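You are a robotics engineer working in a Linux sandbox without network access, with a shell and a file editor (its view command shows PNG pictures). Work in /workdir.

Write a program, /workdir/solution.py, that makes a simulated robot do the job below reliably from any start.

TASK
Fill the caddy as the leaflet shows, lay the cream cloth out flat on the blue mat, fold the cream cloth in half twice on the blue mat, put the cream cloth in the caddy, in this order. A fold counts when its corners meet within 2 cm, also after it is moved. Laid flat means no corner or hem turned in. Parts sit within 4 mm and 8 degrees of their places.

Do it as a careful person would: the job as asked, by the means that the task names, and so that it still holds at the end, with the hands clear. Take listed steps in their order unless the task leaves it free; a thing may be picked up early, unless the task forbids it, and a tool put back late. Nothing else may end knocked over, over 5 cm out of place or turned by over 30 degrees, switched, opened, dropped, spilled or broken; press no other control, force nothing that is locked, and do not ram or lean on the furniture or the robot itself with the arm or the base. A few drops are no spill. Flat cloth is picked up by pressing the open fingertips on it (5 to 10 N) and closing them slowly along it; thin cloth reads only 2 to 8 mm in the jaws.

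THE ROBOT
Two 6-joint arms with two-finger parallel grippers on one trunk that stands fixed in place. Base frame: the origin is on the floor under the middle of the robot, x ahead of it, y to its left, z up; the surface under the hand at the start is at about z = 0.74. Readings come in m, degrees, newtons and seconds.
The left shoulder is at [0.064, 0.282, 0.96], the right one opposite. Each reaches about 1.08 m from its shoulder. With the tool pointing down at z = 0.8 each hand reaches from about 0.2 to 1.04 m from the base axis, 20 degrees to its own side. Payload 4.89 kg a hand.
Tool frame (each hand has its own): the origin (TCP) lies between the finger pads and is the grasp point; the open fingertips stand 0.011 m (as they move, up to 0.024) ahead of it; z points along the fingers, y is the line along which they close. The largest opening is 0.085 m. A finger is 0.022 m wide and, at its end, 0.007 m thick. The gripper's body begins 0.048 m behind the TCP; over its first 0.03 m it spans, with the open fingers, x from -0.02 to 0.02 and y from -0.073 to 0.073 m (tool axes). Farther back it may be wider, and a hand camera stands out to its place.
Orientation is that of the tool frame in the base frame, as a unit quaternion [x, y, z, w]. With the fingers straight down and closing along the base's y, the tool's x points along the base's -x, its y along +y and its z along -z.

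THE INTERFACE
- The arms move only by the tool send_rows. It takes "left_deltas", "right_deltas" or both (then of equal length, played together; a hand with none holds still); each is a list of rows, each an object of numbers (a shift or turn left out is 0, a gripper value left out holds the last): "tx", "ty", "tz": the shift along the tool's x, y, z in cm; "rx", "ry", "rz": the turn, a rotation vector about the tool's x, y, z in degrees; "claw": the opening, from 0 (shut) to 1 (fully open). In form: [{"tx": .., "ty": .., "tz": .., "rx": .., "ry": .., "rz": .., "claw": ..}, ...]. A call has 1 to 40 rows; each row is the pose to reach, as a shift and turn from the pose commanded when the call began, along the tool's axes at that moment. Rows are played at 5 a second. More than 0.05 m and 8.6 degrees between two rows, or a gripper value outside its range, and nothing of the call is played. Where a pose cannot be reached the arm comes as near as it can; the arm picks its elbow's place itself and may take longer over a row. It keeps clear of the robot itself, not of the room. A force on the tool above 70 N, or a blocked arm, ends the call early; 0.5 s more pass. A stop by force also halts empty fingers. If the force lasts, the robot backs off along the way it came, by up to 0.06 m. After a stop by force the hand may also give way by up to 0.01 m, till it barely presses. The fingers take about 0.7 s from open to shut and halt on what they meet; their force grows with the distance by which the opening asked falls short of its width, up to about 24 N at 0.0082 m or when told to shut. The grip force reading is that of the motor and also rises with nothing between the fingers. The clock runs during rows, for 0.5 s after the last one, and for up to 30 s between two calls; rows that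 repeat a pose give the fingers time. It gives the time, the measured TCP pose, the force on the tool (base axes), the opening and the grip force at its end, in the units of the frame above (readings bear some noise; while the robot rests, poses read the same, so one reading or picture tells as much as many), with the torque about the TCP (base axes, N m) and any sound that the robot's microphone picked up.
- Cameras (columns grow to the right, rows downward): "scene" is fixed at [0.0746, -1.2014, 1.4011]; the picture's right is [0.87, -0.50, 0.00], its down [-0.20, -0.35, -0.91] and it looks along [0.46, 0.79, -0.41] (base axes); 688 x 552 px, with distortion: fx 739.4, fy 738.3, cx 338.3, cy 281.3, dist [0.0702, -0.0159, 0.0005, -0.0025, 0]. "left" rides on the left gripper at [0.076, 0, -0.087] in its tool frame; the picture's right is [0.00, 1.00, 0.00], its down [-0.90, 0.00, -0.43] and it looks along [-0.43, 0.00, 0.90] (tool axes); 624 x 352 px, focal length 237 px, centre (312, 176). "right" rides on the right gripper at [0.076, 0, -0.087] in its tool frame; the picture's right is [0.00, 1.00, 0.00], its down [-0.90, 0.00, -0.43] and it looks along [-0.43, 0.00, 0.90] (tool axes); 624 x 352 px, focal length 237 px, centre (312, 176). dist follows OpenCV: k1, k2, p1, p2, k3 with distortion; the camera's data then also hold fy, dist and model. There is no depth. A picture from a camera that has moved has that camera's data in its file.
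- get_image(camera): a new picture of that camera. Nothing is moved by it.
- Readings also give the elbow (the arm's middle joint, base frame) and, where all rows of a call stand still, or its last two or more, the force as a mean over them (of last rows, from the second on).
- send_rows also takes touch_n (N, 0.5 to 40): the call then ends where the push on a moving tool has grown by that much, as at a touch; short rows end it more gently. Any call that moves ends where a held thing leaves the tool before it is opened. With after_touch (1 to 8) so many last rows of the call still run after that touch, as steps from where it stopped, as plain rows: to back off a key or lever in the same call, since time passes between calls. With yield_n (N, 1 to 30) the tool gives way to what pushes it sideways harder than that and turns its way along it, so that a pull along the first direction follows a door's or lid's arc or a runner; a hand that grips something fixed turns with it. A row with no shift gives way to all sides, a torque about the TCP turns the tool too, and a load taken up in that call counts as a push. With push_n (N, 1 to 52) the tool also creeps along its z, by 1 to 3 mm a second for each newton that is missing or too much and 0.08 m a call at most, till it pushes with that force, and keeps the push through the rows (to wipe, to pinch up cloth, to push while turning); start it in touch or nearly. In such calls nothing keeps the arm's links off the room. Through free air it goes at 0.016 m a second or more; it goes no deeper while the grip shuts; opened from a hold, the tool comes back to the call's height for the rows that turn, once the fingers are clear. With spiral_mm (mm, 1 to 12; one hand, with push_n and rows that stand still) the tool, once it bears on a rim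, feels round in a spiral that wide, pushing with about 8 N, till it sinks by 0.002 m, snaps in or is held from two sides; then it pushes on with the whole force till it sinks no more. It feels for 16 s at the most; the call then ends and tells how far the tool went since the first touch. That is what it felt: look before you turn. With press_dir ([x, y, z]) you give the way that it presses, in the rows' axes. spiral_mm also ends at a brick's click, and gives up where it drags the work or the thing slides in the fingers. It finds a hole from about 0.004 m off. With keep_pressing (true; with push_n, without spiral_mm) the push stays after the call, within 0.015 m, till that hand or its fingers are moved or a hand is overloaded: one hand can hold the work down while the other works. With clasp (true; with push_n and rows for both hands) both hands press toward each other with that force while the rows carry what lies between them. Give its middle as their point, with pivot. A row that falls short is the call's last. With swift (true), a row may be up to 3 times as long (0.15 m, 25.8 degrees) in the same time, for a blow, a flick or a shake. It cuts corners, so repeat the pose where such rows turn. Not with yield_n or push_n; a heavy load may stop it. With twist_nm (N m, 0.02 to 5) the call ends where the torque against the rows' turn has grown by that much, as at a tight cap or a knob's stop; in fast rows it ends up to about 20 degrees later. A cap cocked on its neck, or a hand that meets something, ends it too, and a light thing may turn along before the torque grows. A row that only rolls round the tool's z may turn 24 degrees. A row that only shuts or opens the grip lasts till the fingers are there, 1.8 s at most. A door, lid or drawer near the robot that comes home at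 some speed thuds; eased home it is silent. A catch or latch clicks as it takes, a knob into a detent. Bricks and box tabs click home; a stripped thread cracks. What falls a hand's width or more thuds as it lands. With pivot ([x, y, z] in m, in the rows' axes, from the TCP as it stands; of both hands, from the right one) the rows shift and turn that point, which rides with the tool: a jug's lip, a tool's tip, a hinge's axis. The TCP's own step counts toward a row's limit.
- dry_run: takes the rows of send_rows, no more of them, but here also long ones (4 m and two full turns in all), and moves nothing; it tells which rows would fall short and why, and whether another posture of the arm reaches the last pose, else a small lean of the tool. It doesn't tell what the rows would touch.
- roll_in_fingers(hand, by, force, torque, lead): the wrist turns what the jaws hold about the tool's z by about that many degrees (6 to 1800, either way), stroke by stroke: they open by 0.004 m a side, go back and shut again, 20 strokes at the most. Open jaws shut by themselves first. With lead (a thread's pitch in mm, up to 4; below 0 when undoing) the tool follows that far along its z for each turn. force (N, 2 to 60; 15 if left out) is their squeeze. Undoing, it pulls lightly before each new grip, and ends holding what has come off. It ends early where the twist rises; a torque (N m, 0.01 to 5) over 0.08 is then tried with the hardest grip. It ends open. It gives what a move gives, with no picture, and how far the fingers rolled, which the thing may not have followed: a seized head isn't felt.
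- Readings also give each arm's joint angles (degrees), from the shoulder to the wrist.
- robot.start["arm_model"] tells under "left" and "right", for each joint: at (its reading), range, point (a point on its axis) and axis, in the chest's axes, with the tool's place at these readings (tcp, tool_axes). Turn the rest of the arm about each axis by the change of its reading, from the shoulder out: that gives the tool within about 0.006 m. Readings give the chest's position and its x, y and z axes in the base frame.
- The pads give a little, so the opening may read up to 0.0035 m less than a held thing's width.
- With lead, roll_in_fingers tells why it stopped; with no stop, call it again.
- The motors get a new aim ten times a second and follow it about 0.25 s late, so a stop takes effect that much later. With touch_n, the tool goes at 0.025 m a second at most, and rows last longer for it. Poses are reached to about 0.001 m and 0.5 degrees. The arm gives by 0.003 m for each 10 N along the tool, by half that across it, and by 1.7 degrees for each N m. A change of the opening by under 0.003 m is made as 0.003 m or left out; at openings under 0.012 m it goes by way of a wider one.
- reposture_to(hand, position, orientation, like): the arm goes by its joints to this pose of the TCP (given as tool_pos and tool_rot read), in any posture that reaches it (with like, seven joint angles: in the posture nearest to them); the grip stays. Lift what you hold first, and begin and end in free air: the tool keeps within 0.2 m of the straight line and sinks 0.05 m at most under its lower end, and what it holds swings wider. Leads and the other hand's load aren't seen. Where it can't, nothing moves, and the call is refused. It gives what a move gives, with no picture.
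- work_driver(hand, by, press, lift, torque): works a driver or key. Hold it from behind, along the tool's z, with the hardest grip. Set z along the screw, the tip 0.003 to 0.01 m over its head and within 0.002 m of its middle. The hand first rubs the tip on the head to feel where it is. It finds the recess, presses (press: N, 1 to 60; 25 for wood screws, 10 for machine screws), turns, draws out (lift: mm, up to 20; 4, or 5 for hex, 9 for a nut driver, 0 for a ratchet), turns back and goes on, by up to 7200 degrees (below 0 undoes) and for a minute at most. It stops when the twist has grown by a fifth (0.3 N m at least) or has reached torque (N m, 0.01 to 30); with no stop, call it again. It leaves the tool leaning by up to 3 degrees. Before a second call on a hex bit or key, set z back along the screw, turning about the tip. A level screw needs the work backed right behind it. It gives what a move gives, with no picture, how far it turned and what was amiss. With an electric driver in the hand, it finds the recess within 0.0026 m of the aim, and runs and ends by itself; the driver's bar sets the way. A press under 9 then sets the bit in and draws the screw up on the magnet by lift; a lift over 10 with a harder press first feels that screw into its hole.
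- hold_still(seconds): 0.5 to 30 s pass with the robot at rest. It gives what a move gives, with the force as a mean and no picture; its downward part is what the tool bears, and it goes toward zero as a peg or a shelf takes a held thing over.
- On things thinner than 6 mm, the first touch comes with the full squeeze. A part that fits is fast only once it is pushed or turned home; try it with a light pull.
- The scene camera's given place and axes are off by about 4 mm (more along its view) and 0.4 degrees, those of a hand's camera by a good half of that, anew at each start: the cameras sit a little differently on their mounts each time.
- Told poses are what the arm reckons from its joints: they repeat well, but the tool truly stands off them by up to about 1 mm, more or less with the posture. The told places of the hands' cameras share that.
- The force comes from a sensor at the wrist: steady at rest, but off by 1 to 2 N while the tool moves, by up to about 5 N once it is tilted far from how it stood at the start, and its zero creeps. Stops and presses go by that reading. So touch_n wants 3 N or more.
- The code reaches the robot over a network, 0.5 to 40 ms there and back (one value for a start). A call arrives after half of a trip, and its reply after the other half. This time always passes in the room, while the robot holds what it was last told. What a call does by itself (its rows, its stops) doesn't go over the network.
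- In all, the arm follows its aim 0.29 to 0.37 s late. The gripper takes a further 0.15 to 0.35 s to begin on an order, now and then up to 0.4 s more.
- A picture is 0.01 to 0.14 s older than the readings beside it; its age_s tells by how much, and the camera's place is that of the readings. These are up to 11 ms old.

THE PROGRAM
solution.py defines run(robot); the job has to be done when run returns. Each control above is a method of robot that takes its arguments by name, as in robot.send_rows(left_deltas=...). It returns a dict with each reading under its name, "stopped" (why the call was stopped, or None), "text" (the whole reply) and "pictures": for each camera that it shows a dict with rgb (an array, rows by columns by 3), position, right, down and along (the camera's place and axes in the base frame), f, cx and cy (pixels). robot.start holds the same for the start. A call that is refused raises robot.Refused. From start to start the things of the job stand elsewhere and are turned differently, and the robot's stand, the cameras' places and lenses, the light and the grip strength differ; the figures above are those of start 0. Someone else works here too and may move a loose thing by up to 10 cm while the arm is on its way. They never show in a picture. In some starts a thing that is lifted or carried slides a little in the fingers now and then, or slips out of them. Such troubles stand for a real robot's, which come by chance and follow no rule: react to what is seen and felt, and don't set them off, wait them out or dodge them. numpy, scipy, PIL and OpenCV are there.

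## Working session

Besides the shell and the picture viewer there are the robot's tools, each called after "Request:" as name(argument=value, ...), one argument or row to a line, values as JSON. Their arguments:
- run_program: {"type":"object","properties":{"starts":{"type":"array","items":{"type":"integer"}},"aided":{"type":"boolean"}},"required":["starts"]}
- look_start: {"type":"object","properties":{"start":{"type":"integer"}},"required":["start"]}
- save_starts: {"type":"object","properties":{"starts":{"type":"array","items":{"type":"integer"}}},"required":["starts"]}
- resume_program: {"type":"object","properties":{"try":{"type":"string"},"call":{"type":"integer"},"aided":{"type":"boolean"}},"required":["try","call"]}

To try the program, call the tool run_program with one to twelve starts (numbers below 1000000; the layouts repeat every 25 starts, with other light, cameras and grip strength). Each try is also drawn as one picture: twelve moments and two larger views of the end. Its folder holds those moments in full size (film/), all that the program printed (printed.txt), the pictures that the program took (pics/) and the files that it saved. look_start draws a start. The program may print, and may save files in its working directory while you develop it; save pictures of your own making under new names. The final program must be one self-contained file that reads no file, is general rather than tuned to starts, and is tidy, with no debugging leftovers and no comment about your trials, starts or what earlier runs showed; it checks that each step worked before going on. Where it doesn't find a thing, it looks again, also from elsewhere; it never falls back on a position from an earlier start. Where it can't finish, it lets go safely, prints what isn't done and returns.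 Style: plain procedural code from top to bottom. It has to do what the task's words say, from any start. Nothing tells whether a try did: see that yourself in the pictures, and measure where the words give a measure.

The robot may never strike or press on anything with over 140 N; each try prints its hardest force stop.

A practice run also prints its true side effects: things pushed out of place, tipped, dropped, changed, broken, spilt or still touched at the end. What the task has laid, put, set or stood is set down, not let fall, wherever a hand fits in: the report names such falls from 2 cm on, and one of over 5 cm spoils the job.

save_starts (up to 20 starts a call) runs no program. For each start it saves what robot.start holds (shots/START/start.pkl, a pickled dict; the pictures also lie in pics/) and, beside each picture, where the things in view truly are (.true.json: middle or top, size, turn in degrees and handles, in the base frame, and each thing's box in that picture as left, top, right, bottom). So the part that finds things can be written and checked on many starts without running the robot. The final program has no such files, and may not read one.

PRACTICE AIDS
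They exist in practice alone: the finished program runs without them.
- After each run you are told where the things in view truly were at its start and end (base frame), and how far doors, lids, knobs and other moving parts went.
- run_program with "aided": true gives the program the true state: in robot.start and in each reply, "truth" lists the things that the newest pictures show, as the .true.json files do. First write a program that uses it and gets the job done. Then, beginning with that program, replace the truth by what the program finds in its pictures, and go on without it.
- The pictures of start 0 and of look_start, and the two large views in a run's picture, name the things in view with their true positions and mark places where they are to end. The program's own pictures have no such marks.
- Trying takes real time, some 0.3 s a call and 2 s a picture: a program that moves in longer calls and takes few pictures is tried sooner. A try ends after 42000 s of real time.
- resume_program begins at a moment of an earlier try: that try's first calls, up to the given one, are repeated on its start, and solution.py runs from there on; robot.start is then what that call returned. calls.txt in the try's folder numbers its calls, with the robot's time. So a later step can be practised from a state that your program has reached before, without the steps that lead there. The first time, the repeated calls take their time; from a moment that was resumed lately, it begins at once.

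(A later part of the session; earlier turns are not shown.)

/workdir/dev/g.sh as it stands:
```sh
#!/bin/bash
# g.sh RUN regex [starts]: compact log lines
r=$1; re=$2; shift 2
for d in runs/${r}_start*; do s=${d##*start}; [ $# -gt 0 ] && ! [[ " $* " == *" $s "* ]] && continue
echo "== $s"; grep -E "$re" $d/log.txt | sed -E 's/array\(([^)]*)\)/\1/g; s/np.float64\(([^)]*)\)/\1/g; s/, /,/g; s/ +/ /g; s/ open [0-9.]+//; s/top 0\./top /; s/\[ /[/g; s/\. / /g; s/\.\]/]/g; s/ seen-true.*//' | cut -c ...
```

Request:
run_program(
  starts=[2,3,6,12,16,18,9,17,0,8,1,20],
  aided=true,
)

```text
start 2: the program ran to its end; ended at 440 s after 250 calls; force stops 0; side effects: none; picture: runs/073_start2/film.png
truly, at the start (base frame, m): blue starch bottle middle [0.777, 0.313, 0.803], turned -34.0 degrees; yellow stain stick middle [0.881, 0.375, 0.786], turned 103.0 degrees; round clothes brush middle [0.865, 0.235, 0.793], turned -140.0 degrees; green lint roll middle [1.036, 0.256, 0.79], turned 7.0 degrees; orange stopper middle [0.704, 0.453, 0.752], turned 163.0 degrees; cream cloth middle [0.638, 0.274, 0.752], its own corners [[0.55, 0.393, 0.743], [0.557, 0.166, 0.741], [0.689, 0.156, 0.741], [0.715, 0.388, 0.741]], 41% lying open; blue mat top [0.725, -0.055, 0.744], turned -90.0 degrees; caddy top [0.673, -0.425, 0.744], turned -90.0 degrees; caddy middle [0.71, -0.425, 0.772], turned -90.0 degrees
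truly, at the end (base frame, m): blue starch bottle middle [0.818, -0.331, 0.808], turned 10.0 degrees; yellow stain stick middle [0.819, -0.391, 0.791], turned 148.0 degrees; round clothes brush middle [0.818, -0.452, 0.798], turned -96.0 degrees; green lint roll middle [0.821, -0.516, 0.795], turned 54.0 degrees; orange stopper middle [0.82, -0.515, 0.843], turned -152.0 degrees; cream cloth middle [0.771, -0.066, 0.746], its own corners [[0.634, 0.113, 0.747], [0.628, -0.218, 0.745], [0.892, -0.236, 0.746], [0.892, 0.066, 0.745]], 90% lying open; blue mat top [0.725, -0.055, 0.744], turned -90.0 degrees; caddy top [0.673, -0.425, 0.744], turned -90.0 degrees; caddy middle [0.71, -0.425, 0.772], turned -90.0 degrees; leaflet middle [1.06, -0.077, 0.873], turned -89.0 degrees
Trying again: there is no room for the hands at the cloth
Trying again: there is no room for the hands at the cloth
Trying again: there is no room for the hands at the cloth
Trying again: there is no room for the hands at the cloth
Trying again: there is no room for the hands at the cloth
Not done: lay the cloth flat; fold it once; fold it again; put it in the caddy

start 3: the program ran to its end; ended at 826 s after 505 calls; force stops 0; side effects: none; picture: runs/073_start3/film.png
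truly, at the start (base frame, m): blue starch bottle middle [0.954, 0.144, 0.803], turned -94.0 degrees; yellow stain stick middle [0.859, 0.247, 0.786], turned 133.0 degrees; round clothes brush middle [0.648, 0.442, 0.793], turned -176.0 degrees; green lint roll middle [0.838, 0.319, 0.79], turned -29.0 degrees; orange stopper middle [0.938, 0.276, 0.752], turned 30.0 degrees; cream cloth middle [0.638, 0.274, 0.752], its own corners [[0.55, 0.393, 0.743], [0.557, 0.166, 0.741], [0.689, 0.156, 0.741], [0.715, 0.388, 0.741]], 41% lying open; blue mat top [0.725, -0.055, 0.744], turned -90.0 degrees; caddy top [0.673, -0.425, 0.744], turned -90.0 degrees; caddy middle [0.71, -0.425, 0.772], turned -90.0 degrees
truly, at the end (base frame, m): blue starch bottle middle [0.818, -0.331, 0.808], turned -49.0 degrees; yellow stain stick middle [0.818, -0.39, 0.791], turned 178.0 degrees; round clothes brush middle [0.818, -0.452, 0.798], turned -131.0 degrees; green lint roll middle [0.821, -0.516, 0.795], turned 18.0 degrees; orange stopper middle [0.82, -0.516, 0.843], turned 75.0 degrees; cream cloth middle [0.771, -0.075, 0.746], its own corners [[0.619, 0.088, 0.747], [0.646, -0.244, 0.745], [0.859, -0.225, 0.747], [0.892, 0.094, 0.747]], 90% lying open; blue mat top [0.725, -0.055, 0.744], turned -90.0 degrees; caddy top [0.673, -0.425, 0.744], turned -90.0 degrees; caddy middle [0.71, -0.425, 0.772], turned -90.0 degrees; leaflet middle [1.066, -0.131, 0.873], turned -103.0 degrees
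Not done: lay the cloth flat; fold it once; fold it again; put it in the caddy

start 6: the program ran to its end; ended at 850 s after 516 calls; force stops 0; side effects: none; picture: runs/073_start6/film.png
truly, at the start (base frame, m): blue starch bottle middle [1.03, 0.228, 0.803], turned 91.0 degrees; yellow stain stick middle [0.815, 0.379, 0.786], turned 153.0 degrees; round clothes brush middle [0.958, 0.242, 0.793], turned 84.0 degrees; green lint roll middle [0.954, 0.357, 0.79], turned 74.0 degrees; orange stopper middle [0.817, 0.234, 0.752], turned -113.0 degrees; cream cloth middle [0.666, 0.322, 0.739], its own corners [[0.543, 0.481, 0.688], [0.544, 0.143, 0.73], [0.819, 0.182, 0.742], [0.781, 0.501, 0.741]], 93% lying open; blue mat top [0.775, -0.055, 0.744], turned -90.0 degrees; caddy top [0.723, -0.425, 0.744], turned -90.0 degrees; caddy middle [0.76, -0.425, 0.772], turned -90.0 degrees
truly, at the end (base frame, m): blue starch bottle middle [0.867, -0.332, 0.808], turned 136.0 degrees; yellow stain stick middle [0.868, -0.39, 0.791], turned -153.0 degrees; round clothes brush middle [0.868, -0.452, 0.798], turned 129.0 degrees; green lint roll middle [0.871, -0.516, 0.795], turned 126.0 degrees; orange stopper middle [0.87, -0.515, 0.843], turned -63.0 degrees; cream cloth middle [0.805, -0.06, 0.745], its own corners [[0.658, 0.115, 0.745], [0.664, -0.226, 0.745], [0.945, -0.224, 0.745], [0.94, 0.106, 0.745]], 100% lying open; blue mat top [0.775, -0.055, 0.744], turned -90.0 degrees; caddy top [0.723, -0.425, 0.744], turned -90.0 degrees; caddy middle [0.76, -0.425, 0.772], turned -90.0 degrees; leaflet middle [1.134, -0.143, 0.873], turned -92.0 degrees
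Trying again: the left hand fell short of its goal
Trying again: the cloth lay on the stopper
Not done: lay the cloth flat; fold it once; fold it again; put it in the caddy

start 12: the program ran to its end; ended at 939 s after 590 calls; force stops 0; side effects: none; picture: runs/073_start12/film.png
truly, at the start (base frame, m): blue starch bottle middle [0.741, 0.278, 0.803], turned -4.0 degrees; yellow stain stick middle [0.724, 0.197, 0.786], turned -21.0 degrees; round clothes brush middle [0.916, 0.401, 0.793], turned -78.0 degrees; green lint roll middle [0.827, 0.376, 0.79], turned -71.0 degrees; cream cloth middle [0.569, 0.336, 0.741], its own corners [[0.445, 0.515, 0.716], [0.442, 0.177, 0.707], [0.702, 0.164, 0.741], [0.695, 0.502, 0.741]], 94% lying open; blue mat top [0.675, -0.055, 0.744], turned -90.0 degrees; caddy top [0.623, -0.425, 0.744], turned -90.0 degrees
truly, at the end (base frame, m): blue starch bottle middle [0.768, -0.332, 0.808], turned 41.0 degrees; yellow stain stick middle [0.768, -0.39, 0.791], turned 25.0 degrees; round clothes brush middle [0.768, -0.452, 0.798], turned -33.0 degrees; green lint roll middle [0.771, -0.516, 0.795], turned -23.0 degrees; orange stopper middle [0.77, -0.516, 0.843], turned 27.0 degrees; cream cloth middle [0.704, -0.056, 0.745], its own corners [[0.557, 0.117, 0.745], [0.563, -0.222, 0.745], [0.843, -0.219, 0.745], [0.837, 0.111, 0.745]], 100% lying open; blue mat top [0.675, -0.055, 0.744], turned -90.0 degrees; caddy top [0.623, -0.425, 0.744], turned -90.0 degrees; caddy middle [0.66, -0.425, 0.772], turned -90.0 degrees; leaflet middle [1.009, -0.211, 0.873], turned -101.0 degrees
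Trying again: the stopper was not found
Trying again: the stopper was not found
Not done: lay the cloth flat; fold it once; fold it again; put it in the caddy

start 16: the program ran to its end; ended at 503 s after 250 calls; force stops 0; side effects: none; picture: runs/073_start16/film.png
truly, at the start (base frame, m): blue starch bottle middle [0.666, 0.182, 0.803], turned -107.0 degrees; yellow stain stick middle [0.9, 0.141, 0.786], turned -97.0 degrees; round clothes brush middle [0.694, 0.106, 0.793], turned 63.0 degrees; green lint roll middle [0.816, 0.159, 0.79], turned 112.0 degrees; orange stopper middle [0.673, 0.359, 0.752], turned -168.0 degrees; cream cloth middle [0.527, 0.213, 0.741], its own corners [[0.398, 0.401, 0.739], [0.39, 0.061, 0.714], [0.655, 0.049, 0.746], [0.656, 0.346, 0.771]], 95% lying open; blue mat top [0.625, -0.155, 0.744], turned -90.0 degrees; caddy top [0.573, -0.525, 0.744], turned -90.0 degrees; caddy middle [0.61, -0.525, 0.772], turned -90.0 degrees; leaflet middle [0.971, -0.317, 0.873], turned -92.0 degrees
truly, at the end (base frame, m): blue starch bottle middle [0.718, -0.431, 0.808], turned -62.0 degrees; yellow stain stick middle [0.718, -0.49, 0.791], turned -51.0 degrees; round clothes brush middle [0.718, -0.552, 0.798], turned 107.0 degrees; green lint roll middle [0.721, -0.616, 0.795], turned 162.0 degrees; orange stopper middle [0.72, -0.616, 0.843], turned -122.0 degrees; cream cloth middle [0.568, -0.522, 0.757], its own corners [[0.653, -0.549, 0.746], [0.644, -0.565, 0.746], [0.566, -0.4, 0.76], [0.645, -0.546, 0.747]], 24% lying open; blue mat top [0.625, -0.155, 0.744], turned -90.0 degrees; caddy top [0.573, -0.525, 0.744], turned -90.0 degrees; caddy middle [0.61, -0.525, 0.772], turned -90.0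 degrees; leaflet middle [0.971, -0.317, 0.873], turned -92.0 degrees
Done.

start 18: the program ran to its end; ended at 852 s after 520 calls; force stops 0; side effects: none; picture: runs/073_start18/film.png
truly, at the start (base frame, m): blue starch bottle middle [0.941, 0.138, 0.803], turned 56.0 degrees; yellow stain stick middle [0.891, 0.354, 0.786], turned -137.0 degrees; round clothes brush middle [0.9, 0.267, 0.793], turned 124.0 degrees; green lint roll middle [0.96, 0.354, 0.79], turned 3.0 degrees; orange stopper middle [0.848, 0.174, 0.752], turned -172.0 degrees; cream cloth middle [0.667, 0.247, 0.739], its own corners [[0.544, 0.43, 0.715], [0.547, 0.09, 0.698], [0.795, 0.07, 0.745], [0.809, 0.411, 0.741]], 96% lying open; blue mat top [0.775, -0.105, 0.744], turned -90.0 degrees; caddy top [0.723, -0.475, 0.744], turned -90.0 degrees
truly, at the end (base frame, m): blue starch bottle middle [0.867, -0.381, 0.808], turned 115.0 degrees; yellow stain stick middle [0.868, -0.44, 0.791], turned -84.0 degrees; round clothes brush middle [0.868, -0.501, 0.798], turned 170.0 degrees; green lint roll middle [0.871, -0.566, 0.795], turned 54.0 degrees; orange stopper middle [0.872, -0.566, 0.843], turned -128.0 degrees; cream cloth middle [0.806, -0.101, 0.745], its own corners [[0.663, 0.077, 0.745], [0.663, -0.265, 0.745], [0.944, -0.266, 0.745], [0.944, 0.058, 0.745]], 99% lying open; blue mat top [0.775, -0.105, 0.744], turned -90.0 degrees; caddy top [0.723, -0.475, 0.744], turned -90.0 degrees; caddy middle [0.76, -0.475, 0.772], turned -90.0 degrees; leaflet middle [1.132, -0.101, 0.873], turned -96.0 degrees
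Trying again: stopped in row 10 (right hand): the held thing left the tool; the commanded pose is now the measured one
Trying again: stopped in row 5 (left hand): the held thing left the tool; the commanded pose is now the measured one
Trying again: stopped in row 20 (left hand): the held thing left the tool; the commanded pose is now the measured one
Not done: lay the cloth flat; fold it once; fold it again; put it in the caddy

start 9: the program ran to its end; ended at 477 s after 252 calls; force stops 0; side effects: none; picture: runs/073_start9/film.png
truly, at the start (base frame, m): blue starch bottle middle [0.924, 0.105, 0.803], turned -161.0 degrees; yellow stain stick middle [0.784, 0.079, 0.786], turned 73.0 degrees; round clothes brush middle [0.828, 0.219, 0.793], turned -81.0 degrees; green lint roll middle [0.817, 0.144, 0.79], turned 40.0 degrees; orange stopper middle [0.915, 0.241, 0.752], turned -5.0 degrees; cream cloth middle [0.639, 0.214, 0.74], its own corners [[0.511, 0.404, 0.741], [0.489, 0.065, 0.719], [0.758, 0.03, 0.745], [0.791, 0.369, 0.741]], 100% lying open; blue mat top [0.725, -0.155, 0.744], turned -90.0 degrees; caddy top [0.673, -0.525, 0.744], turned -90.0 degrees
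truly, at the end (base frame, m): blue starch bottle middle [0.818, -0.432, 0.808], turned -116.0 degrees; yellow stain stick middle [0.818, -0.491, 0.791], turned 117.0 degrees; round clothes brush middle [0.818, -0.552, 0.798], turned -36.0 degrees; green lint roll middle [0.821, -0.616, 0.795], turned 90.0 degrees; orange stopper middle [0.82, -0.617, 0.843], turned 41.0 degrees; cream cloth middle [0.676, -0.538, 0.754], its own corners [[0.742, -0.617, 0.749], [0.74, -0.614, 0.766], [0.741, -0.595, 0.745], [0.738, -0.605, 0.745]], 20% lying open; blue mat top [0.725, -0.155, 0.744], turned -90.0 degrees; caddy top [0.673, -0.525, 0.744], turned -90.0 degrees; caddy middle [0.71, -0.525, 0.772], turned -90.0 degrees
Done.

start 17: the program ran to its end; ended at 495 s after 257 calls; force stops 0; side effects: none; picture: runs/073_start17/film.png
truly, at the start (base frame, m): blue starch bottle middle [0.802, 0.309, 0.803], turned -172.0 degrees; yellow stain stick middle [0.894, 0.201, 0.786], turned -50.0 degrees; round clothes brush middle [0.726, 0.41, 0.793], turned 76.0 degrees; green lint roll middle [0.984, 0.277, 0.79], turned -79.0 degrees; orange stopper middle [0.809, 0.492, 0.752], turned 43.0 degrees; cream cloth middle [0.567, 0.41, 0.739], its own corners [[0.444, 0.597, 0.721], [0.445, 0.26, 0.693], [0.688, 0.229, 0.745], [0.715, 0.568, 0.741]], 96% lying open; blue mat top [0.675, 0.045, 0.744], turned -90.0 degrees; caddy top [0.623, -0.325, 0.744], turned -90.0 degrees; caddy middle [0.66, -0.325, 0.772], turned -90.0 degrees
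truly, at the end (base frame, m): blue starch bottle middle [0.768, -0.232, 0.808], turned -127.0 degrees; yellow stain stick middle [0.768, -0.291, 0.791], turned -5.0 degrees; round clothes brush middle [0.768, -0.352, 0.798], turned 119.0 degrees; green lint roll middle [0.771, -0.416, 0.795], turned -34.0 degrees; orange stopper middle [0.771, -0.416, 0.843], turned 90.0 degrees; cream cloth middle [0.627, -0.332, 0.754], its own corners [[0.698, -0.413, 0.749], [0.694, -0.412, 0.763], [0.706, -0.351, 0.746], [0.687, -0.406, 0.745]], 21% lying open; blue mat top [0.675, 0.045, 0.744], turned -90.0 degrees; caddy top [0.623, -0.325, 0.744], turned -90.0 degrees; caddy middle [0.66, -0.325, 0.772], turned -90.0 degrees
Done.

start 0: the program ran to its end; ended at 719 s after 420 calls; force stops 0; side effects: none; picture: runs/073_start0/film.png
truly, at the start (base frame, m): blue starch bottle middle [0.763, 0.145, 0.803], turned -95.0 degrees; yellow stain stick middle [0.696, 0.334, 0.787], turned -57.0 degrees; round clothes brush middle [0.938, 0.296, 0.793], turned -40.0 degrees; green lint roll middle [0.872, 0.211, 0.79], turned 38.0 degrees; orange stopper middle [0.758, 0.224, 0.752], turned -1.0 degrees; cream cloth middle [0.574, 0.237, 0.74], its own corners [[0.449, 0.427, 0.741], [0.446, 0.09, 0.697], [0.691, 0.053, 0.745], [0.725, 0.392, 0.741]], 99% lying open; blue mat top [0.675, -0.105, 0.744], turned -90.0 degrees; caddy top [0.623, -0.475, 0.744], turned -90.0 degrees; caddy middle [0.66, -0.475, 0.772], turned -90.0 degrees
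truly, at the end (base frame, m): blue starch bottle middle [0.768, -0.382, 0.808], turned -50.0 degrees; yellow stain stick middle [0.768, -0.44, 0.791], turned -12.0 degrees; round clothes brush middle [0.768, -0.502, 0.798], turned 6.0 degrees; green lint roll middle [0.771, -0.566, 0.795], turned 86.0 degrees; orange stopper middle [0.771, -0.566, 0.843], turned 45.0 degrees; cream cloth middle [0.725, -0.103, 0.746], its own corners [[0.571, 0.058, 0.745], [0.602, -0.279, 0.745], [0.796, -0.248, 0.745], [0.843, 0.071, 0.748]], 89% lying open; blue mat top [0.675, -0.105, 0.744], turned -90.0 degrees; caddy top [0.623, -0.475, 0.744], turned -90.0 degrees; caddy middle [0.66, -0.475, 0.772], turned -90.0 degrees; leaflet middle [1.03, -0.142, 0.873], turned -91.0 degrees
Trying again: the cloth is not in the fingers
Trying again: the cloth is not in the fingers
Not done: lay the cloth flat; fold it once; fold it again; put it in the caddy

start 8: the program ran to its end; ended at 863 s after 514 calls; force stops 0; side effects: none; picture: runs/073_start8/film.png
truly, at the start (base frame, m): blue starch bottle middle [0.69, 0.08, 0.803], turned 168.0 degrees; yellow stain stick middle [0.706, 0.294, 0.786], turned 30.0 degrees; round clothes brush middle [0.642, 0.35, 0.794], turned -88.0 degrees; green lint roll middle [0.854, 0.265, 0.79], turned 151.0 degrees; orange stopper middle [0.759, 0.211, 0.752], turned -45.0 degrees; cream cloth middle [0.52, 0.176, 0.739], its own corners [[0.393, 0.337, 0.694], [0.394, -0.002, 0.732], [0.672, 0.019, 0.745], [0.637, 0.354, 0.74]], 98% lying open; blue mat top [0.625, -0.155, 0.744], turned -90.0 degrees; caddy top [0.573, -0.525, 0.744], turned -90.0 degrees; caddy middle [0.61, -0.525, 0.772], turned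 -90.0 degrees; leaflet middle [0.953, -0.189, 0.873], turned -94.0 degrees
truly, at the end (base frame, m): blue starch bottle middle [0.719, -0.432, 0.808], turned -146.0 degrees; yellow stain stick middle [0.718, -0.491, 0.791], turned 74.0 degrees; round clothes brush middle [0.718, -0.552, 0.798], turned -44.0 degrees; green lint roll middle [0.721, -0.616, 0.795], turned -162.0 degrees; orange stopper middle [0.721, -0.616, 0.843], turned 0.0 degrees; cream cloth middle [0.653, -0.158, 0.745], its own corners [[0.504, 0.016, 0.745], [0.513, -0.326, 0.745], [0.793, -0.32, 0.745], [0.786, 0.011, 0.745]], 99% lying open; blue mat top [0.625, -0.155, 0.744], turned -90.0 degrees; caddy top [0.573, -0.525, 0.744], turned -90.0 degrees; caddy middle [0.61, -0.525, 0.772], turned -90.0 degrees; leaflet middle [0.953, -0.189, 0.873], turned -94.0 degrees
Trying again: the stopper is not in the fingers
Not done: fold it once; fold it again; put it in the caddy

start 1: the program ran to its end; ended at 830 s after 511 calls; force stops 0; side effects: none; picture: runs/073_start1/film.png
truly, at the start (base frame, m): blue starch bottle middle [0.764, 0.367, 0.803], turned 92.0 degrees; yellow stain stick middle [0.902, 0.242, 0.786], turned 147.0 degrees; round clothes brush middle [0.96, 0.225, 0.793], turned -110.0 degrees; green lint roll middle [0.907, 0.462, 0.79], turned 139.0 degrees; orange stopper middle [0.849, 0.361, 0.752], turned -87.0 degrees; cream cloth middle [0.571, 0.369, 0.739], its own corners [[0.441, 0.545, 0.711], [0.441, 0.204, 0.714], [0.708, 0.199, 0.746], [0.704, 0.54, 0.741]], 99% lying open; blue mat top [0.675, -0.005, 0.744], turned -90.0 degrees; caddy top [0.623, -0.375, 0.744], turned -90.0 degrees; caddy middle [0.66, -0.375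, 0.772], turned -90.0 degrees
truly, at the end (base frame, m): blue starch bottle middle [0.768, -0.282, 0.808], turned 137.0 degrees; yellow stain stick middle [0.768, -0.341, 0.791], turned -167.0 degrees; round clothes brush middle [0.768, -0.402, 0.798], turned -63.0 degrees; green lint roll middle [0.771, -0.466, 0.795], turned -171.0 degrees; orange stopper middle [0.771, -0.466, 0.843], turned -43.0 degrees; cream cloth middle [0.688, 0.0, 0.745], its own corners [[0.54, 0.173, 0.745], [0.546, -0.167, 0.745], [0.828, -0.163, 0.745], [0.821, 0.17, 0.745]], 100% lying open; blue mat top [0.675, -0.005, 0.744], turned -90.0 degrees; caddy top [0.623, -0.375, 0.744], turned -90.0 degrees; caddy middle [0.66, -0.375, 0.772], turned -90.0 degrees; leaflet middle [1.024, -0.075, 0.873], turned -96.0 degrees
Trying again: the stopper is not in the fingers
Not done: fold it once; fold it again; put it in the caddy

start 20: the program ran to its end; ended at 830 s after 505 calls; force stops 0; side effects: none; picture: runs/073_start20/film.png
truly, at the start (base frame, m): blue starch bottle middle [0.93, 0.282, 0.803], turned 66.0 degrees; yellow stain stick middle [0.836, 0.348, 0.786], turned -12.0 degrees; round clothes brush middle [1.017, 0.3, 0.793], turned 179.0 degrees; green lint roll middle [0.861, 0.459, 0.79], turned 57.0 degrees; orange stopper middle [0.775, 0.333, 0.752], turned 77.0 degrees; cream cloth middle [0.623, 0.387, 0.74], its own corners [[0.493, 0.566, 0.716], [0.491, 0.226, 0.713], [0.757, 0.215, 0.745], [0.761, 0.555, 0.741]], 100% lying open; blue mat top [0.725, 0.045, 0.744], turned -90.0 degrees; caddy top [0.673, -0.325, 0.744], turned -90.0 degrees; caddy middle [0.71, -0.325, 0.772], turned -90.0 degrees
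truly, at the end (base frame, m): blue starch bottle middle [0.817, -0.231, 0.808], turned 111.0 degrees; yellow stain stick middle [0.817, -0.29, 0.791], turned 34.0 degrees; round clothes brush middle [0.818, -0.352, 0.798], turned -136.0 degrees; green lint roll middle [0.821, -0.416, 0.795], turned 101.0 degrees; orange stopper middle [0.821, -0.416, 0.843], turned 122.0 degrees; cream cloth middle [0.752, 0.038, 0.745], its own corners [[0.604, 0.212, 0.745], [0.612, -0.129, 0.745], [0.892, -0.124, 0.745], [0.886, 0.206, 0.747]], 100% lying open; blue mat top [0.725, 0.045, 0.744], turned -90.0 degrees; caddy top [0.673, -0.325, 0.744], turned -90.0 degrees; caddy middle [0.71, -0.325, 0.772], turned -90.0 degrees; leaflet middle [1.063, -0.058, 0.873], turned -86.0 degrees
Not done: lay the cloth flat; fold it once; fold it again; put it in the caddy
```

```bash
cd /workdir; W=170 dev/g.sh 073 'TROUBLE|GAVE|Error|STEP|END|uncover'
```

```text
== 0
 291.4 STEP lay_flat
 377.8 STEP lay_flat
 470.6 STEP lay_flat
 490.5 TROUBLE the cloth is not in the fingers [[0.796 ,0.0302,0.7696],[0.7977,-0.2456, 0.7688]]
 503.6 STEP lay_flat
 522.5 TROUBLE the cloth is not in the fingers [[0.7994,0.0304,0.7699],[0.7998,-0.2409, 0.7688]]
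 535.4 STEP lay_flat
 626.7 STEP lay_flat
 719.4 STEP lay_flat
== 1
 246.5 TROUBLE the stopper is not in the fingers [[0.8498,0.3593,0.7757],[0.7703,-0.4865, 0.9208]]
 305.6 STEP lay_flat
 397.0 STEP lay_flat
 491.8 STEP lay_flat
 581.8 STEP lay_flat
 679.4 STEP lay_flat
 768.2 STEP lay_flat
 829.9 STEP first_fold
== 12
 272.3 uncover [0.5881 0.3356] [0 -0.07] true [[-232,232,-37],[28,219,-3],[21,557,-3],[-229,570,-28]] top 768 sides 263 338 252 338
 287.7 uncovered true [[-225,215,-39],[26,211,-3],[24,491,-3],[-201,530,-3]] top 772 sides 254 280 228 318
 287.7 TROUBLE the stopper was not found [[0.6537,0.2749,1.0193],[0.7333,-0.5554, 1.041 ]]
 317.4 uncover [0.6233 0.3561] [0 -0.045] true [[-225,215,-39],[26,211,-3],[24,491,-3],[-201,530,-3]] top 772 sides 254 280 228 318
 333.0 uncovered true [[-222,214,-40],[24,214,-3],[18,459,-3],[-170,523,-3]] top 768 sides 249 245 199 316
 333.0 TROUBLE the stopper was not found [[0.6525,0.2754,1.0198],[0.7338,-0.5553, 1.0404]]
 388.1 STEP lay_flat
 499.0 STEP lay_flat
 586.4 STEP lay_flat
 674.2 STEP lay_flat
 763.4 STEP lay_flat
 853.2 STEP lay_flat
 939.1 STEP lay_flat
== 16
 298.5 STEP lay_flat
 365.4 STEP first_fold
 399.1 STEP second_fold
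 431.7 STEP stow
 500.9 END true [[19,-410,2],[-59,-245,16],[20,-391,3],[28,-394,2]] top 798 sides 183 167 9 18 [np.False_,np.True_,np.False_,np.True_,np.False_]
== 17
 292.4 STEP lay_flat
 361.7 STEP first_fold
 396.3 STEP second_fold
 427.3 STEP stow
 492.8 END at [21,-441,7] [[-2,-16,12],[10,45,-5],[-9,-11,-6],[2,-17,-2]] top 782 SPREAD 64 [np.False_,np.True_,np.False_,np.True_,np.False_]
== 18
 82.0 TROUBLE stopped in row 10 (right hand): the held thing left the tool; the commanded pose is now the measured one [[0.5598,0.2758,0.9808],[0.7856,-0.2783, 0.8739]]
 219.2 TROUBLE stopped in row 5 (left hand): the held thing left the tool; the commanded pose is now the measured one [[0.9189,0.3131,0.8644],[0.6008,-0.4638, 0.9807]]
 241.7 TROUBLE stopped in row 20 (left hand): the held thing left the tool; the commanded pose is now the measured one [[0.7744,-0.0836, 0.8533],[0.5999,-0.4641, 0.98 ]]
 327.2 STEP lay_flat
 416.3 STEP lay_flat
 506.1 STEP lay_flat
 592.7 STEP lay_flat
 677.4 STEP lay_flat
 764.2 STEP lay_flat
 852.3 STEP lay_flat
== 2
 286.3 STEP lay_flat
 398.1 STEP lay_flat
 398.1 TROUBLE there is no room for the hands at the cloth [[0.7246,0.0454,0.9404],[0.7255,-0.1551, 0.9413]]
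 406.3 STEP lay_flat
 406.3 TROUBLE there is no room for the hands at the cloth [[0.7711,0.0124,0.9405],[0.7706,-0.1874, 0.9413]]
 414.5 STEP lay_flat
 414.5 TROUBLE there is no room for the hands at the cloth [[0.7695,0.0123,0.9414],[0.771 ,-0.1875, 0.941 ]]
 422.8 STEP lay_flat
 422.8 TROUBLE there is no room for the hands at the cloth [[0.7703,0.0138,0.9417],[0.7711,-0.186 , 0.9408]]
 431.1 STEP lay_flat
 431.1 TROUBLE there is no room for the hands at the cloth [[0.7707,0.0115,0.9409],[0.7714,-0.1877, 0.9413]]
 439.3 STEP lay_flat
== 20
 282.1 STEP lay_flat
 382.8 STEP lay_flat
 469.7 STEP lay_flat
 556.7 STEP lay_flat
 648.2 STEP lay_flat
 740.5 STEP lay_flat
 829.5 STEP lay_flat
== 3
 286.9 STEP lay_flat
 391.1 STEP lay_flat
 477.2 STEP lay_flat
 565.3 STEP lay_flat
 650.4 STEP lay_flat
 737.1 STEP lay_flat
 825.9 STEP lay_flat
== 6
 112.5 TROUBLE the left hand fell short of its goal [[0.7759,-0.035 , 0.8397],[0.5989,-0.4151, 0.9803]]
 244.6 uncover [0.736 0.2319] [-0.045 0 ] true [[-232,198,-14],[43,237,-2],[5,556,-3],[-233,536,-56]] top 769 sides 278 321 245 341
 259.0 uncovered true [[-220,216,-73],[-6,218,-3],[-17,553,-3],[-230,556,-79]] top 746 sides 225 335 226 340
 259.0 TROUBLE the cloth lay on the stopper [[0.7567,0.275 ,1.0201],[0.8709,-0.5365, 0.9207]]
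 314.5 STEP lay_flat
 410.2 STEP lay_flat
 497.1 STEP lay_flat
 585.0 STEP lay_flat
 677.3 STEP lay_flat
 764.0 STEP lay_flat
 849.6 STEP lay_flat
== 8
 248.0 TROUBLE the stopper is not in the fingers [[0.7582,0.2135,0.776 ],[0.7215,-0.6355, 0.9205]]
 310.6 STEP lay_flat
 401.7 STEP lay_flat
 492.4 STEP lay_flat
 584.8 STEP lay_flat
 678.6 STEP lay_flat
 772.2 STEP lay_flat
 863.1 STEP first_fold
== 9
 278.7 STEP lay_flat
 349.2 STEP first_fold
 383.3 STEP second_fold
 413.8 STEP stow
 475.6 END at [15,-453,7] [[0,-6,15],[1,13,-6],[-2,3,-6],[2,-9,-2]] top 779 SPREAD 28 [np.False_,np.True_,np.False_,np.True_,np.False_]
```

```bash
cd /workdir; for s in 1 20; do W=190 dev/g.sh 073 'STEP|  cloth|sides|hang' $s | head -24; done; for s in 16 17 9; do W=190 dev/g.sh 073 '.' $s | awk '/STEP lay_flat/{p=1} p' | grep -v seated | cut -c1-190; done
```

```text
== 1
 305.6 cloth 0.08254 true [[-234,209,-30],[33,204,2],[29,545,-3],[-234,550,-33]] top 747 sides 269 341 265 341
 305.6 sides [336 241.0519 339.5092 238.5047] 0.8609
 305.6 STEP lay_flat
 324.3 hang [(0.0021,31.6),(0.0021,32.1)] true [[-230,-160,27],[-202,-166,244],[-224,169,223],[-234,180,26]] top 1.011 sides 219 336 198 340
 336.8 cloth 0.07928 true [[-168,-163,1],[69,-167,2],[69,167,1],[-171,178,1]] top 774 sides 237 334 240 341
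 352.2 cloth 0.09165 true [[-154,-161,1],[126,-165,1],[128,167,1],[-153,181,1]] top 758 sides 280 332 281 342
 368.1 cloth 0.09086 true [[-133,-145,1],[146,-164,1],[165,155,1],[-115,196,1]] top 757 sides 280 320 283 341
 368.1 sides [339.0052 278.116 318.1611 282.2773] 0.9476
 382.3 cloth 0.09142 true [[-122,-158,1],[158,-170,1],[165,161,1],[-113,183,1]] top 757 sides 280 331 279 341
 397.0 cloth 0.09131 true [[-119,-157,1],[161,-167,1],[172,156,1],[-109,185,1]] top 756 sides 280 323 282 342
 397.0 sides [340.1191 278.2175 322.705 281.9441] 0.9524
 397.0 sides [340.1191 278.2175 322.705 281.9441] 0.9524
 397.0 STEP lay_flat
 417.2 hang [(0.0016,31.7),(0.0016,31.6)] true [[-250,-161,25],[-220,-168,225],[-221,165,220],[-246,179,25]] top 1.007 sides 202 333 197 340
 429.5 cloth 0.0741 true [[-160,-159,1],[63,-158,2],[64,169,1],[-164,182,1]] top 758 sides 223 327 228 341
 445.3 cloth 0.09138 true [[-145,-157,1],[135,-158,1],[135,173,1],[-146,185,1]] top 757 sides 280 331 281 342
 461.6 cloth 0.09089 true [[-126,-143,1],[154,-156,1],[169,166,1],[-111,198,1]] top 755 sides 280 322 282 341
 461.6 sides [338.8104 278.3523 321.9231 281.7108] 0.948
 475.8 cloth 0.09157 true [[-123,-147,1],[158,-160,1],[166,172,1],[-111,194,1]] top 757 sides 281 332 278 341
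 491.8 cloth 0.09122 true [[-117,-147,1],[163,-158,1],[174,166,1],[-106,195,1]] top 756 sides 280 324 281 342
 491.8 sides [340.1779 278.7373 322.7422 281.4978] 0.9514
 491.8 sides [340.1779 278.7373 322.7422 281.4978] 0.9514
 491.8 STEP lay_flat
== 20
 282.1 cloth 0.08321 true [[-234,180,-31],[32,169,1],[36,509,-3],[-232,520,-28]] top 745 sides 268 340 269 340
 282.1 sides [336 240.6502 338.0133 243.5867] 0.8679
 282.1 STEP lay_flat
 311.2 hang [(0.0019,36.8),(0.0015,36.7)] true [[-228,-162,24],[-222,-171,227],[-220,167,225],[-238,180,27]] top 1.009 sides 203 338 199 342
 323.6 cloth 0.07868 true [[-167,-165,1],[65,-170,1],[69,165,1],[-170,176,1]] top 773 sides 232 335 239 341
 338.8 cloth 0.09153 true [[-139,-179,1],[140,-167,1],[125,165,1],[-157,162,1]] top 759 sides 279 332 282 341
 354.3 cloth 0.09198 true [[-113,-174,1],[168,-164,1],[157,165,1],[-125,167,1]] top 757 sides 281 329 282 341
 354.3 sides [339.6947 279.6614 328.1235 282.0071] 0.9594
 368.7 cloth 0.09219 true [[-113,-174,1],[166,-167,1],[157,167,1],[-125,167,1]] top 757 sides 279 334 282 341
 382.8 cloth 0.0923 true [[-111,-173,1],[170,-166,1],[160,166,1],[-122,167,1]] top 757 sides 281 332 282 340
 382.8 sides [339.1784 280.0875 330.6365 281.504 ] 0.9627
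 382.8 sides [339.1784 280.0875 330.6365 281.504 ] 0.9627
 382.8 STEP lay_flat
 400.0 hang [(0.0015,36.6),(0.0015,37.1)] true [[-253,-162,25],[-221,-169,223],[-221,167,222],[-246,178,26]] top 1.006 sides 201 336 198 340
 412.2 cloth 0.07698 true [[-169,-164,1],[70,-168,1],[67,162,1],[-165,177,1]] top 772 sides 239 330 232 341
 426.4 cloth 0.09131 true [[-146,-176,1],[134,-170,1],[125,163,1],[-156,166,1]] top 757 sides 280 333 281 342
 440.2 cloth 0.09187 true [[-122,-170,1],[158,-167,1],[154,163,1],[-127,171,1]] top 757 sides 280 330 281 341
 440.2 sides [339.0369 279.0072 329.5095 281.5999] 0.9581
 455.0 cloth 0.09224 true [[-120,-170,1],[160,-170,1],[158,164,1],[-124,172,1]] top 757 sides 280 334 282 342
 469.7 cloth 0.09204 true [[-114,-172,1],[167,-168,1],[162,163,1],[-120,169,1]] top 757 sides 281 331 282 341
 469.7 sides [339.0723 279.5219 329.0243 282.5748] 0.96
 469.7 sides [339.0723 279.5219 329.0243 282.5748] 0.96
 469.7 STEP lay_flat
 298.5 STEP lay_flat
 316.3 shut [(0.0016,42.6),(0.0016,43.)]
 318.2 hold? [(0.0016,42.3),(0.0016,43.1)]
 322.9 hang [(0.0016,41.5),(0.0016,42.9)] true [[-242,-165,28],[-202,-170,243],[-214,164,225],[-238,175,28]] top 1.011 sides 219 335 199 340
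 335.6 cloth 0.07621 true [[-154,-161,1],[69,-159,3],[68,175,2],[-163,179,1]] top 77 sides 223 334 231 340
 351.2 cloth 0.0933 true [[-136,-159,1],[143,-159,1],[139,179,3],[-140,181,1]] top 749 sides 279 338 279 340
 365.4 cloth 0.09239 true [[-112,-161,1],[167,-157,1],[153,181,3],[-120,177,1]] top 753 sides 279 338 273 338
 365.4 sides [336.0952 278.5364 335.697 275.0291] 0.9636
 365.4 size [290.3779 344.9845] 0.9223
 365.4 sides [336.0952 278.5364 335.697 275.0291] 0.9636
 365.4 STEP first_fold
 381.1 shut [(0.0016,40.2),(0.0016,42.4)]
 383.1 hold? [(0.0016,40.4),(0.0016,42.9)]
 383.1 mid ['left','right'] true [[-112,-147,1],[168,-143,1],[159,167,3],[-122,165,1]] top 759 sides 280 310 281 312 [[-0.0907, 0.0079, 0.0008],[0.1545,0.0118,0.0006]]
 386.0 hang [(0.0016,40.),(0.0016,42.8)] true [[-233,-37,14],[39,-30,12],[39,-26,12],[-239,-33,9]] top 925 B-T near [-6 4 -5] far [0 4]
 390.5 laid true [[-229,18,-6],[49,24,2],[45,24,1],[-233,15,-12]] top 764 B-T near [-4 -3 -6] far [-4 0]
 399.1 cloth 0.04301 true [[-229,18,-5],[49,24,2],[45,24,1],[-233,14,-13]] top 757 B-T near [-4 -4 -8] far [-4 0]
 399.1 size [175.8101 267.7577] 0.9137
 399.1 sides [169 258.1937 165.537 261.5808] 0.4486
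 399.1 STEP second_fold
 407.2 SETTLED stopped in row 13 (left hand): the held thing left the tool; the commanded pose is now the measured one [(0.0064,0.1),(0.0052,0.)]
 409.8 scooped true [[-215,19,20],[49,24,2],[45,24,1],[-216,15,19]] top 765 B-T near [-1 -4 -1] far [-4 0]
 409.8 hold? [(0.002,43.3),(0.002,43.1)]
 413.6 hang true [[-179,20,301],[-178,35,22],[-181,35,26],[-180,16,302]] top 1.047 B-T near [-1 -4 1] far [-3 0]
 422.0 end [-0.1726 0.032 ] at [-152,26,35] [[20,-6,33],[-20,7,-34],[-22,9,-33],[20,-11,33]] top 815 SPREAD 81
 424.5 placed at [-164,34,11] [[9,2,10],[-8,-1,-10],[-10,1,-9],[9,-2,10]] top 774 SPREAD 27
 431.7 cloth 0.02298 at [-173,36,4] [[1,4,6],[2,-3,-3],[-2,-1,-2],[-1,0,-1]] top 772 SPREAD 11
 431.7 size [146.6937 173.2558] 0.9043
 431.7 sides [166.5188 128.6585 156.0016 140.0714] 0.2397
 431.7 STEP stow
 436.1 caddy | err [-1.2 -0.9 0 ] tilt 0
 445.0 pushed 0.0545 [0 0.2 -0.3] at [-224,39,-1] [[-2,4,4],[4,-3,-2],[1,-2,-1],[-3,1,-2]] top 781 SPREAD 11
 451.3 overhang [-0.018999999999999947,0.007000000000000076] at [-224,39,-1] [[-2,4,3],[4,-3,-2],[1,-2,-1],[-3,1,-2]] top 773 SPREAD 10
 459.5 pushed 0.0175 [0.8 1 -1.1] at [-233,35,-38] [[-8,5,0],[4,-5,6],[1,-3,4],[2,3,-10]] top 771 SPREAD 18
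 465.7 overhang [0.02400000000000009,0.017000000000000084] at [-234,35,-38] [[-8,5,0],[5,-5,6],[2,-4,5],[2,3,-10]] top 772 SPREAD 18
 483.2 scooped at [-223,36,-2] [[6,5,2],[-1,-5,-2],[-2,-1,0],[-5,-1,1]] top 772 SPREAD 13
 483.2 hold? [(0.004,5.7)]
 487.0 turned [-0.0813 0.3636 0.009 ] at [-97,-36,2] [[23,6,0],[-70,6,-1],[22,-5,-1],[26,-7,0]] top 8 SPREAD 97
 494.4 laid 0.0052 true [[17,-407,2],[-59,-244,16],[17,-389,2],[25,-392,1]] top 798 sides 180 164 9 17
 494.4 hold? [(0.0052,9.9)]
 500.9 END true [[19,-410,2],[-59,-245,16],[20,-391,3],[28,-394,2]] top 798 sides 183 167 9 18 [np.False_,np.True_,np.False_,np.True_,np.False_]
 500.9 in bin 0.4322 0
 292.4 STEP lay_flat
 313.5 shut [(0.0015,41.1),(0.0015,44.8)]
 315.3 hold? [(0.0015,41.5),(0.0015,44.5)]
 320.0 hang [(0.0015,42.),(0.0015,45.2)] true [[-289,-163,41],[-199,-170,261],[-224,158,222],[-248,165,25]] top 1.018 sides 238 331 199 331
 332.5 cloth 0.07857 true [[-166,-174,1],[65,-175,8],[70,157,1],[-169,168,1]] top 781 sides 231 332 239 342
 348.0 cloth 0.0942 true [[-151,-172,1],[127,-178,1],[128,162,1],[-153,169,1]] top 749 sides 278 340 281 341
 361.7 cloth 0.09403 true [[-129,-176,1],[150,-177,1],[143,163,1],[-137,164,1]] top 75 sides 279 340 280 340
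 361.7 sides [338.6067 278.0018 338.5624 280.0018] 0.9807
 361.7 size [295 347] 0.9186
 361.7 sides [338.6067 278.0018 338.5624 280.0018] 0.9807
 361.7 STEP first_fold
 378.3 shut [(0.0015,40.8),(0.0019,39.2)]
 380.1 hold? [(0.0015,40.6),(0.0019,38.6)]
 380.1 mid ['right','left'] true [[-129,-161,1],[151,-163,1],[145,148,1],[-136,152,1]] top 759 sides 280 311 281 313 [[-0.1053,-0.0066, 0.0015],[0.1413,-0.0068, 0.0018]]
 383.4 hang [(0.0019,38.8),(0.0015,40.4)] true [[-233,-183,12],[42,-177,11],[37,-177,12],[-242,-180,8]] top 924 B-T near [-9 3 -4] far [-5 0]
 387.9 laid true [[-231,-127,-6],[47,-122,1],[41,-122,1],[-237,-130,-14]] top 763 B-T near [-6 -3 -8] far [-6 0]
 396.3 cloth 0.04308 true [[-231,-127,-7],[47,-122,1],[41,-122,1],[-236,-130,-16]] top 757 B-T near [-5 -3 -9] far [-6 0]
 396.3 size [175.6659 267.3529] 0.9172
 396.3 sides [169 257.582 167.0748 262.5386] 0.4493
 396.3 STEP second_fold
 406.1 scooped true [[-216,-124,20],[47,-122,1],[41,-122,1],[-218,-128,22]] top 766 B-T near [-2 -4 2] far [-6 0]
 406.1 hold? [(0.0019,45.3),(0.0019,44.7)]
 409.8 hang true [[-181,-123,300],[-184,-117,23],[-184,-110,26],[-182,-127,304]] top 1.048 B-T near [-1 -4 4] far [0 7]
 418.1 end [-0.168 -0.117] at [-151,-121,36] [[19,-3,33],[-18,3,-34],[-19,8,-34],[17,-8,36]] top 816 SPREAD 80
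 420.4 placed at [-159,-115,17] [[9,2,9],[-9,-3,-15],[-6,3,-3],[7,-2,10]] top 778 SPREAD 30
 427.3 cloth 0.02372 at [-168,-116,3] [[4,1,4],[0,-2,-2],[-2,4,-1],[-1,-3,-1]] top 778 SPREAD 8
 427.3 size [147 180] 0.8965
 427.3 sides [169.5184 137.1787 157.5389 137.3208] 0.2474
 427.3 STEP stow
 431.6 caddy | err [0.2 0.3 0 ] tilt 0
 440.5 pushed 0.06 [0.2 -0.3 0.6] at [-219,-111,-2] [[3,1,1],[2,-3,-1],[-1,4,-1],[-3,-2,0]] top 78 SPREAD 8
 446.6 overhang [0.007000000000000076,0.003000000000000072] at [-219,-111,-2] [[3,1,2],[2,-3,-1],[-1,4,-1],[-3,-2,0]] top 776 SPREAD 8
 454.2 pushed 0.0065 [0.3 -1.1 0.9] at [-235,-114,-23] [[-4,1,8],[2,-3,-2],[1,3,-4],[0,-2,-4]] top 776 SPREAD 13
 460.4 overhang [0.02400000000000009,0.020000000000000087] at [-235,-114,-23] [[-4,1,8],[3,-3,-2],[2,3,-3],[-1,-2,-4]] top 774 SPREAD 13
 477.5 scooped at [-224,-109,18] [[-7,3,11],[-7,-1,-16],[10,1,2],[3,-2,3]] top 778 SPREAD 27
 477.5 hold? [(0.0081,11.3)]
 481.3 turned [-0.0825 0.2167 0.031 ] at [-69,-179,34] [[-9,-8,17],[6,2,-25],[2,9,5],[2,-2,5]] top 804 SPREAD 46
 486.6 laid 0.0031 at [22,-420,20] [[-7,-18,15],[7,26,-19],[-3,1,1],[2,-8,2]] top 786 SPREAD 57
 486.6 hold? [(0.0031,44.8)]
 492.8 END at [21,-441,7] [[-2,-16,12],[10,45,-5],[-9,-11,-6],[2,-17,-2]] top 782 SPREAD 64 [np.False_,np.True_,np.False_,np.True_,np.False_]
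 492.8 in bin 0.3778 0
 278.7 STEP lay_flat
 299.4 shut [(0.0015,40.9),(0.0015,36.5)]
 301.2 hold? [(0.0015,40.2),(0.0015,36.4)]
 305.8 hang [(0.0015,40.5),(0.0015,36.7)] true [[-239,-165,28],[-198,-167,251],[-219,161,226],[-253,175,28]] top 1.012 sides 227 330 201 340
 317.8 cloth 0.07922 true [[-169,-168,1],[69,-172,1],[69,160,1],[-170,173,1]] top 773 sides 238 332 239 341
 333.7 cloth 0.0937 true [[-153,-177,1],[127,-175,1],[118,164,1],[-162,165,1]] top 749 sides 280 339 280 342
 349.2 cloth 0.09329 true [[-127,-177,1],[154,-173,1],[143,163,1],[-136,163,1]] top 75 sides 281 336 279 340
 349.2 sides [338.6333 279.0287 334.1497 278.5004] 0.973
 349.2 size [290.2843 349.8407] 0.9187
 349.2 sides [338.6333 279.0287 334.1497 278.5004] 0.973
 349.2 STEP first_fold
 363.8 shut [(0.0019,35.3),(0.0019,36.1)]
 365.6 hold? [(0.0019,35.2),(0.0019,35.9)]
 365.6 mid ['left','right'] true [[-126,-162,1],[154,-159,1],[145,150,1],[-137,151,1]] top 759 sides 280 309 282 313 [[-0.1059,-0.0078, 0.0015],[0.1377,-0.0049, 0.0012]]
 369.0 hang [(0.0019,35.5),(0.0019,35.9)] true [[-233,-32,12],[42,-27,12],[39,-25,10],[-242,-29,8]] top 924 B-T near [-9 3 -4] far [-3 2]
 374.2 laid true [[-228,17,-6],[51,25,1],[45,24,1],[-235,14,-13]] top 763 B-T near [-7 -3 -7] far [-6 -1]
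 383.3 cloth 0.043 true [[-228,17,-6],[51,25,1],[45,24,1],[-234,14,-13]] top 758 B-T near [-6 -3 -7] far [-6 -1]
 383.3 size [177 264] 0.9203
 383.3 sides [168 259.6738 164.519 262.0687] 0.4485
 383.3 STEP second_fold
 390.9 SETTLED stopped in row 13 (right hand): the held thing left the tool; the commanded pose is now the measured one [(0.0053,0.),(0.0068,0.1)]
 393.1 scooped true [[-216,21,20],[51,25,1],[45,24,1],[-217,16,20]] top 765 B-T near [-1 -5 0] far [-6 -1]
 393.1 hold? [(0.0019,43.3),(0.0019,42.6)]
 396.7 hang true [[-180,20,301],[-188,28,22],[-189,32,25],[-181,16,302]] top 1.047 B-T near [-1 -4 1] far [-1 4]
 404.9 end [-0.1697 0.027 ] at [-152,24,36] [[19,-4,34],[-18,4,-35],[-19,10,-34],[19,-9,34]] top 814 SPREAD 80
 407.0 placed at [-161,30,13] [[8,2,12],[-8,-2,-12],[-8,3,-11],[8,-3,11]] top 778 SPREAD 30
 413.8 cloth 0.02368 at [-170,29,4] [[2,2,4],[0,-2,-3],[-4,4,-2],[1,-4,1]] top 778 SPREAD 9
 413.8 size [145 180] 0.9071
 413.8 sides [166.5068 136.3672 156.0032 138.0308] 0.2469
 413.8 STEP stow
 417.9 caddy | err [-1 -0.5 0 ] tilt 0
 426.6 pushed 0.0585 [1.1 0 0.4] at [-219,32,-1] [[1,2,4],[2,-2,-2],[-3,4,-2],[0,-3,1]] top 78 SPREAD 8
 432.6 overhang [0.009000000000000077,0.005000000000000074] at [-219,32,0] [[1,2,4],[2,-2,-3],[-3,4,-3],[0,-3,0]] top 776 SPREAD 8
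 439.9 pushed 0.0045 [1.5 -0.5 0.4] at [-237,33,-20] [[-5,2,11],[5,-2,-4],[2,4,-6],[-2,-3,0]] top 777 SPREAD 18
 445.9 overhang [0.027000000000000093,0.020000000000000087] at [-238,33,-19] [[-4,2,10],[5,-2,-5],[1,4,-7],[-1,-3,0]] top 775 SPREAD 18
 458.2 scooped at [-224,36,19] [[-10,1,20],[10,-2,-15],[5,6,-11],[-6,-7,4]] top 786 SPREAD 40
 458.2 hold? [(0.0031,42.7)]
 461.9 turned [-0.0819 0.3612 0.0095] at [-76,-36,24] [[-1,-5,24],[-5,9,-17],[-4,5,-13],[8,-8,6]] top 792 SPREAD 44
 469.1 laid 0.0031 at [18,-434,26] [[-2,-4,24],[-1,5,-19],[-5,4,-12],[7,-6,7]] top 794 SPREAD 44
 469.1 hold? [(0.0031,43.2)]
 475.6 END at [15,-453,7] [[0,-6,15],[1,13,-6],[-2,3,-6],[2,-9,-2]] top 779 SPREAD 28 [np.False_,np.True_,np.False_,np.True_,np.False_]
 475.6 in bin 0.3767 0
```

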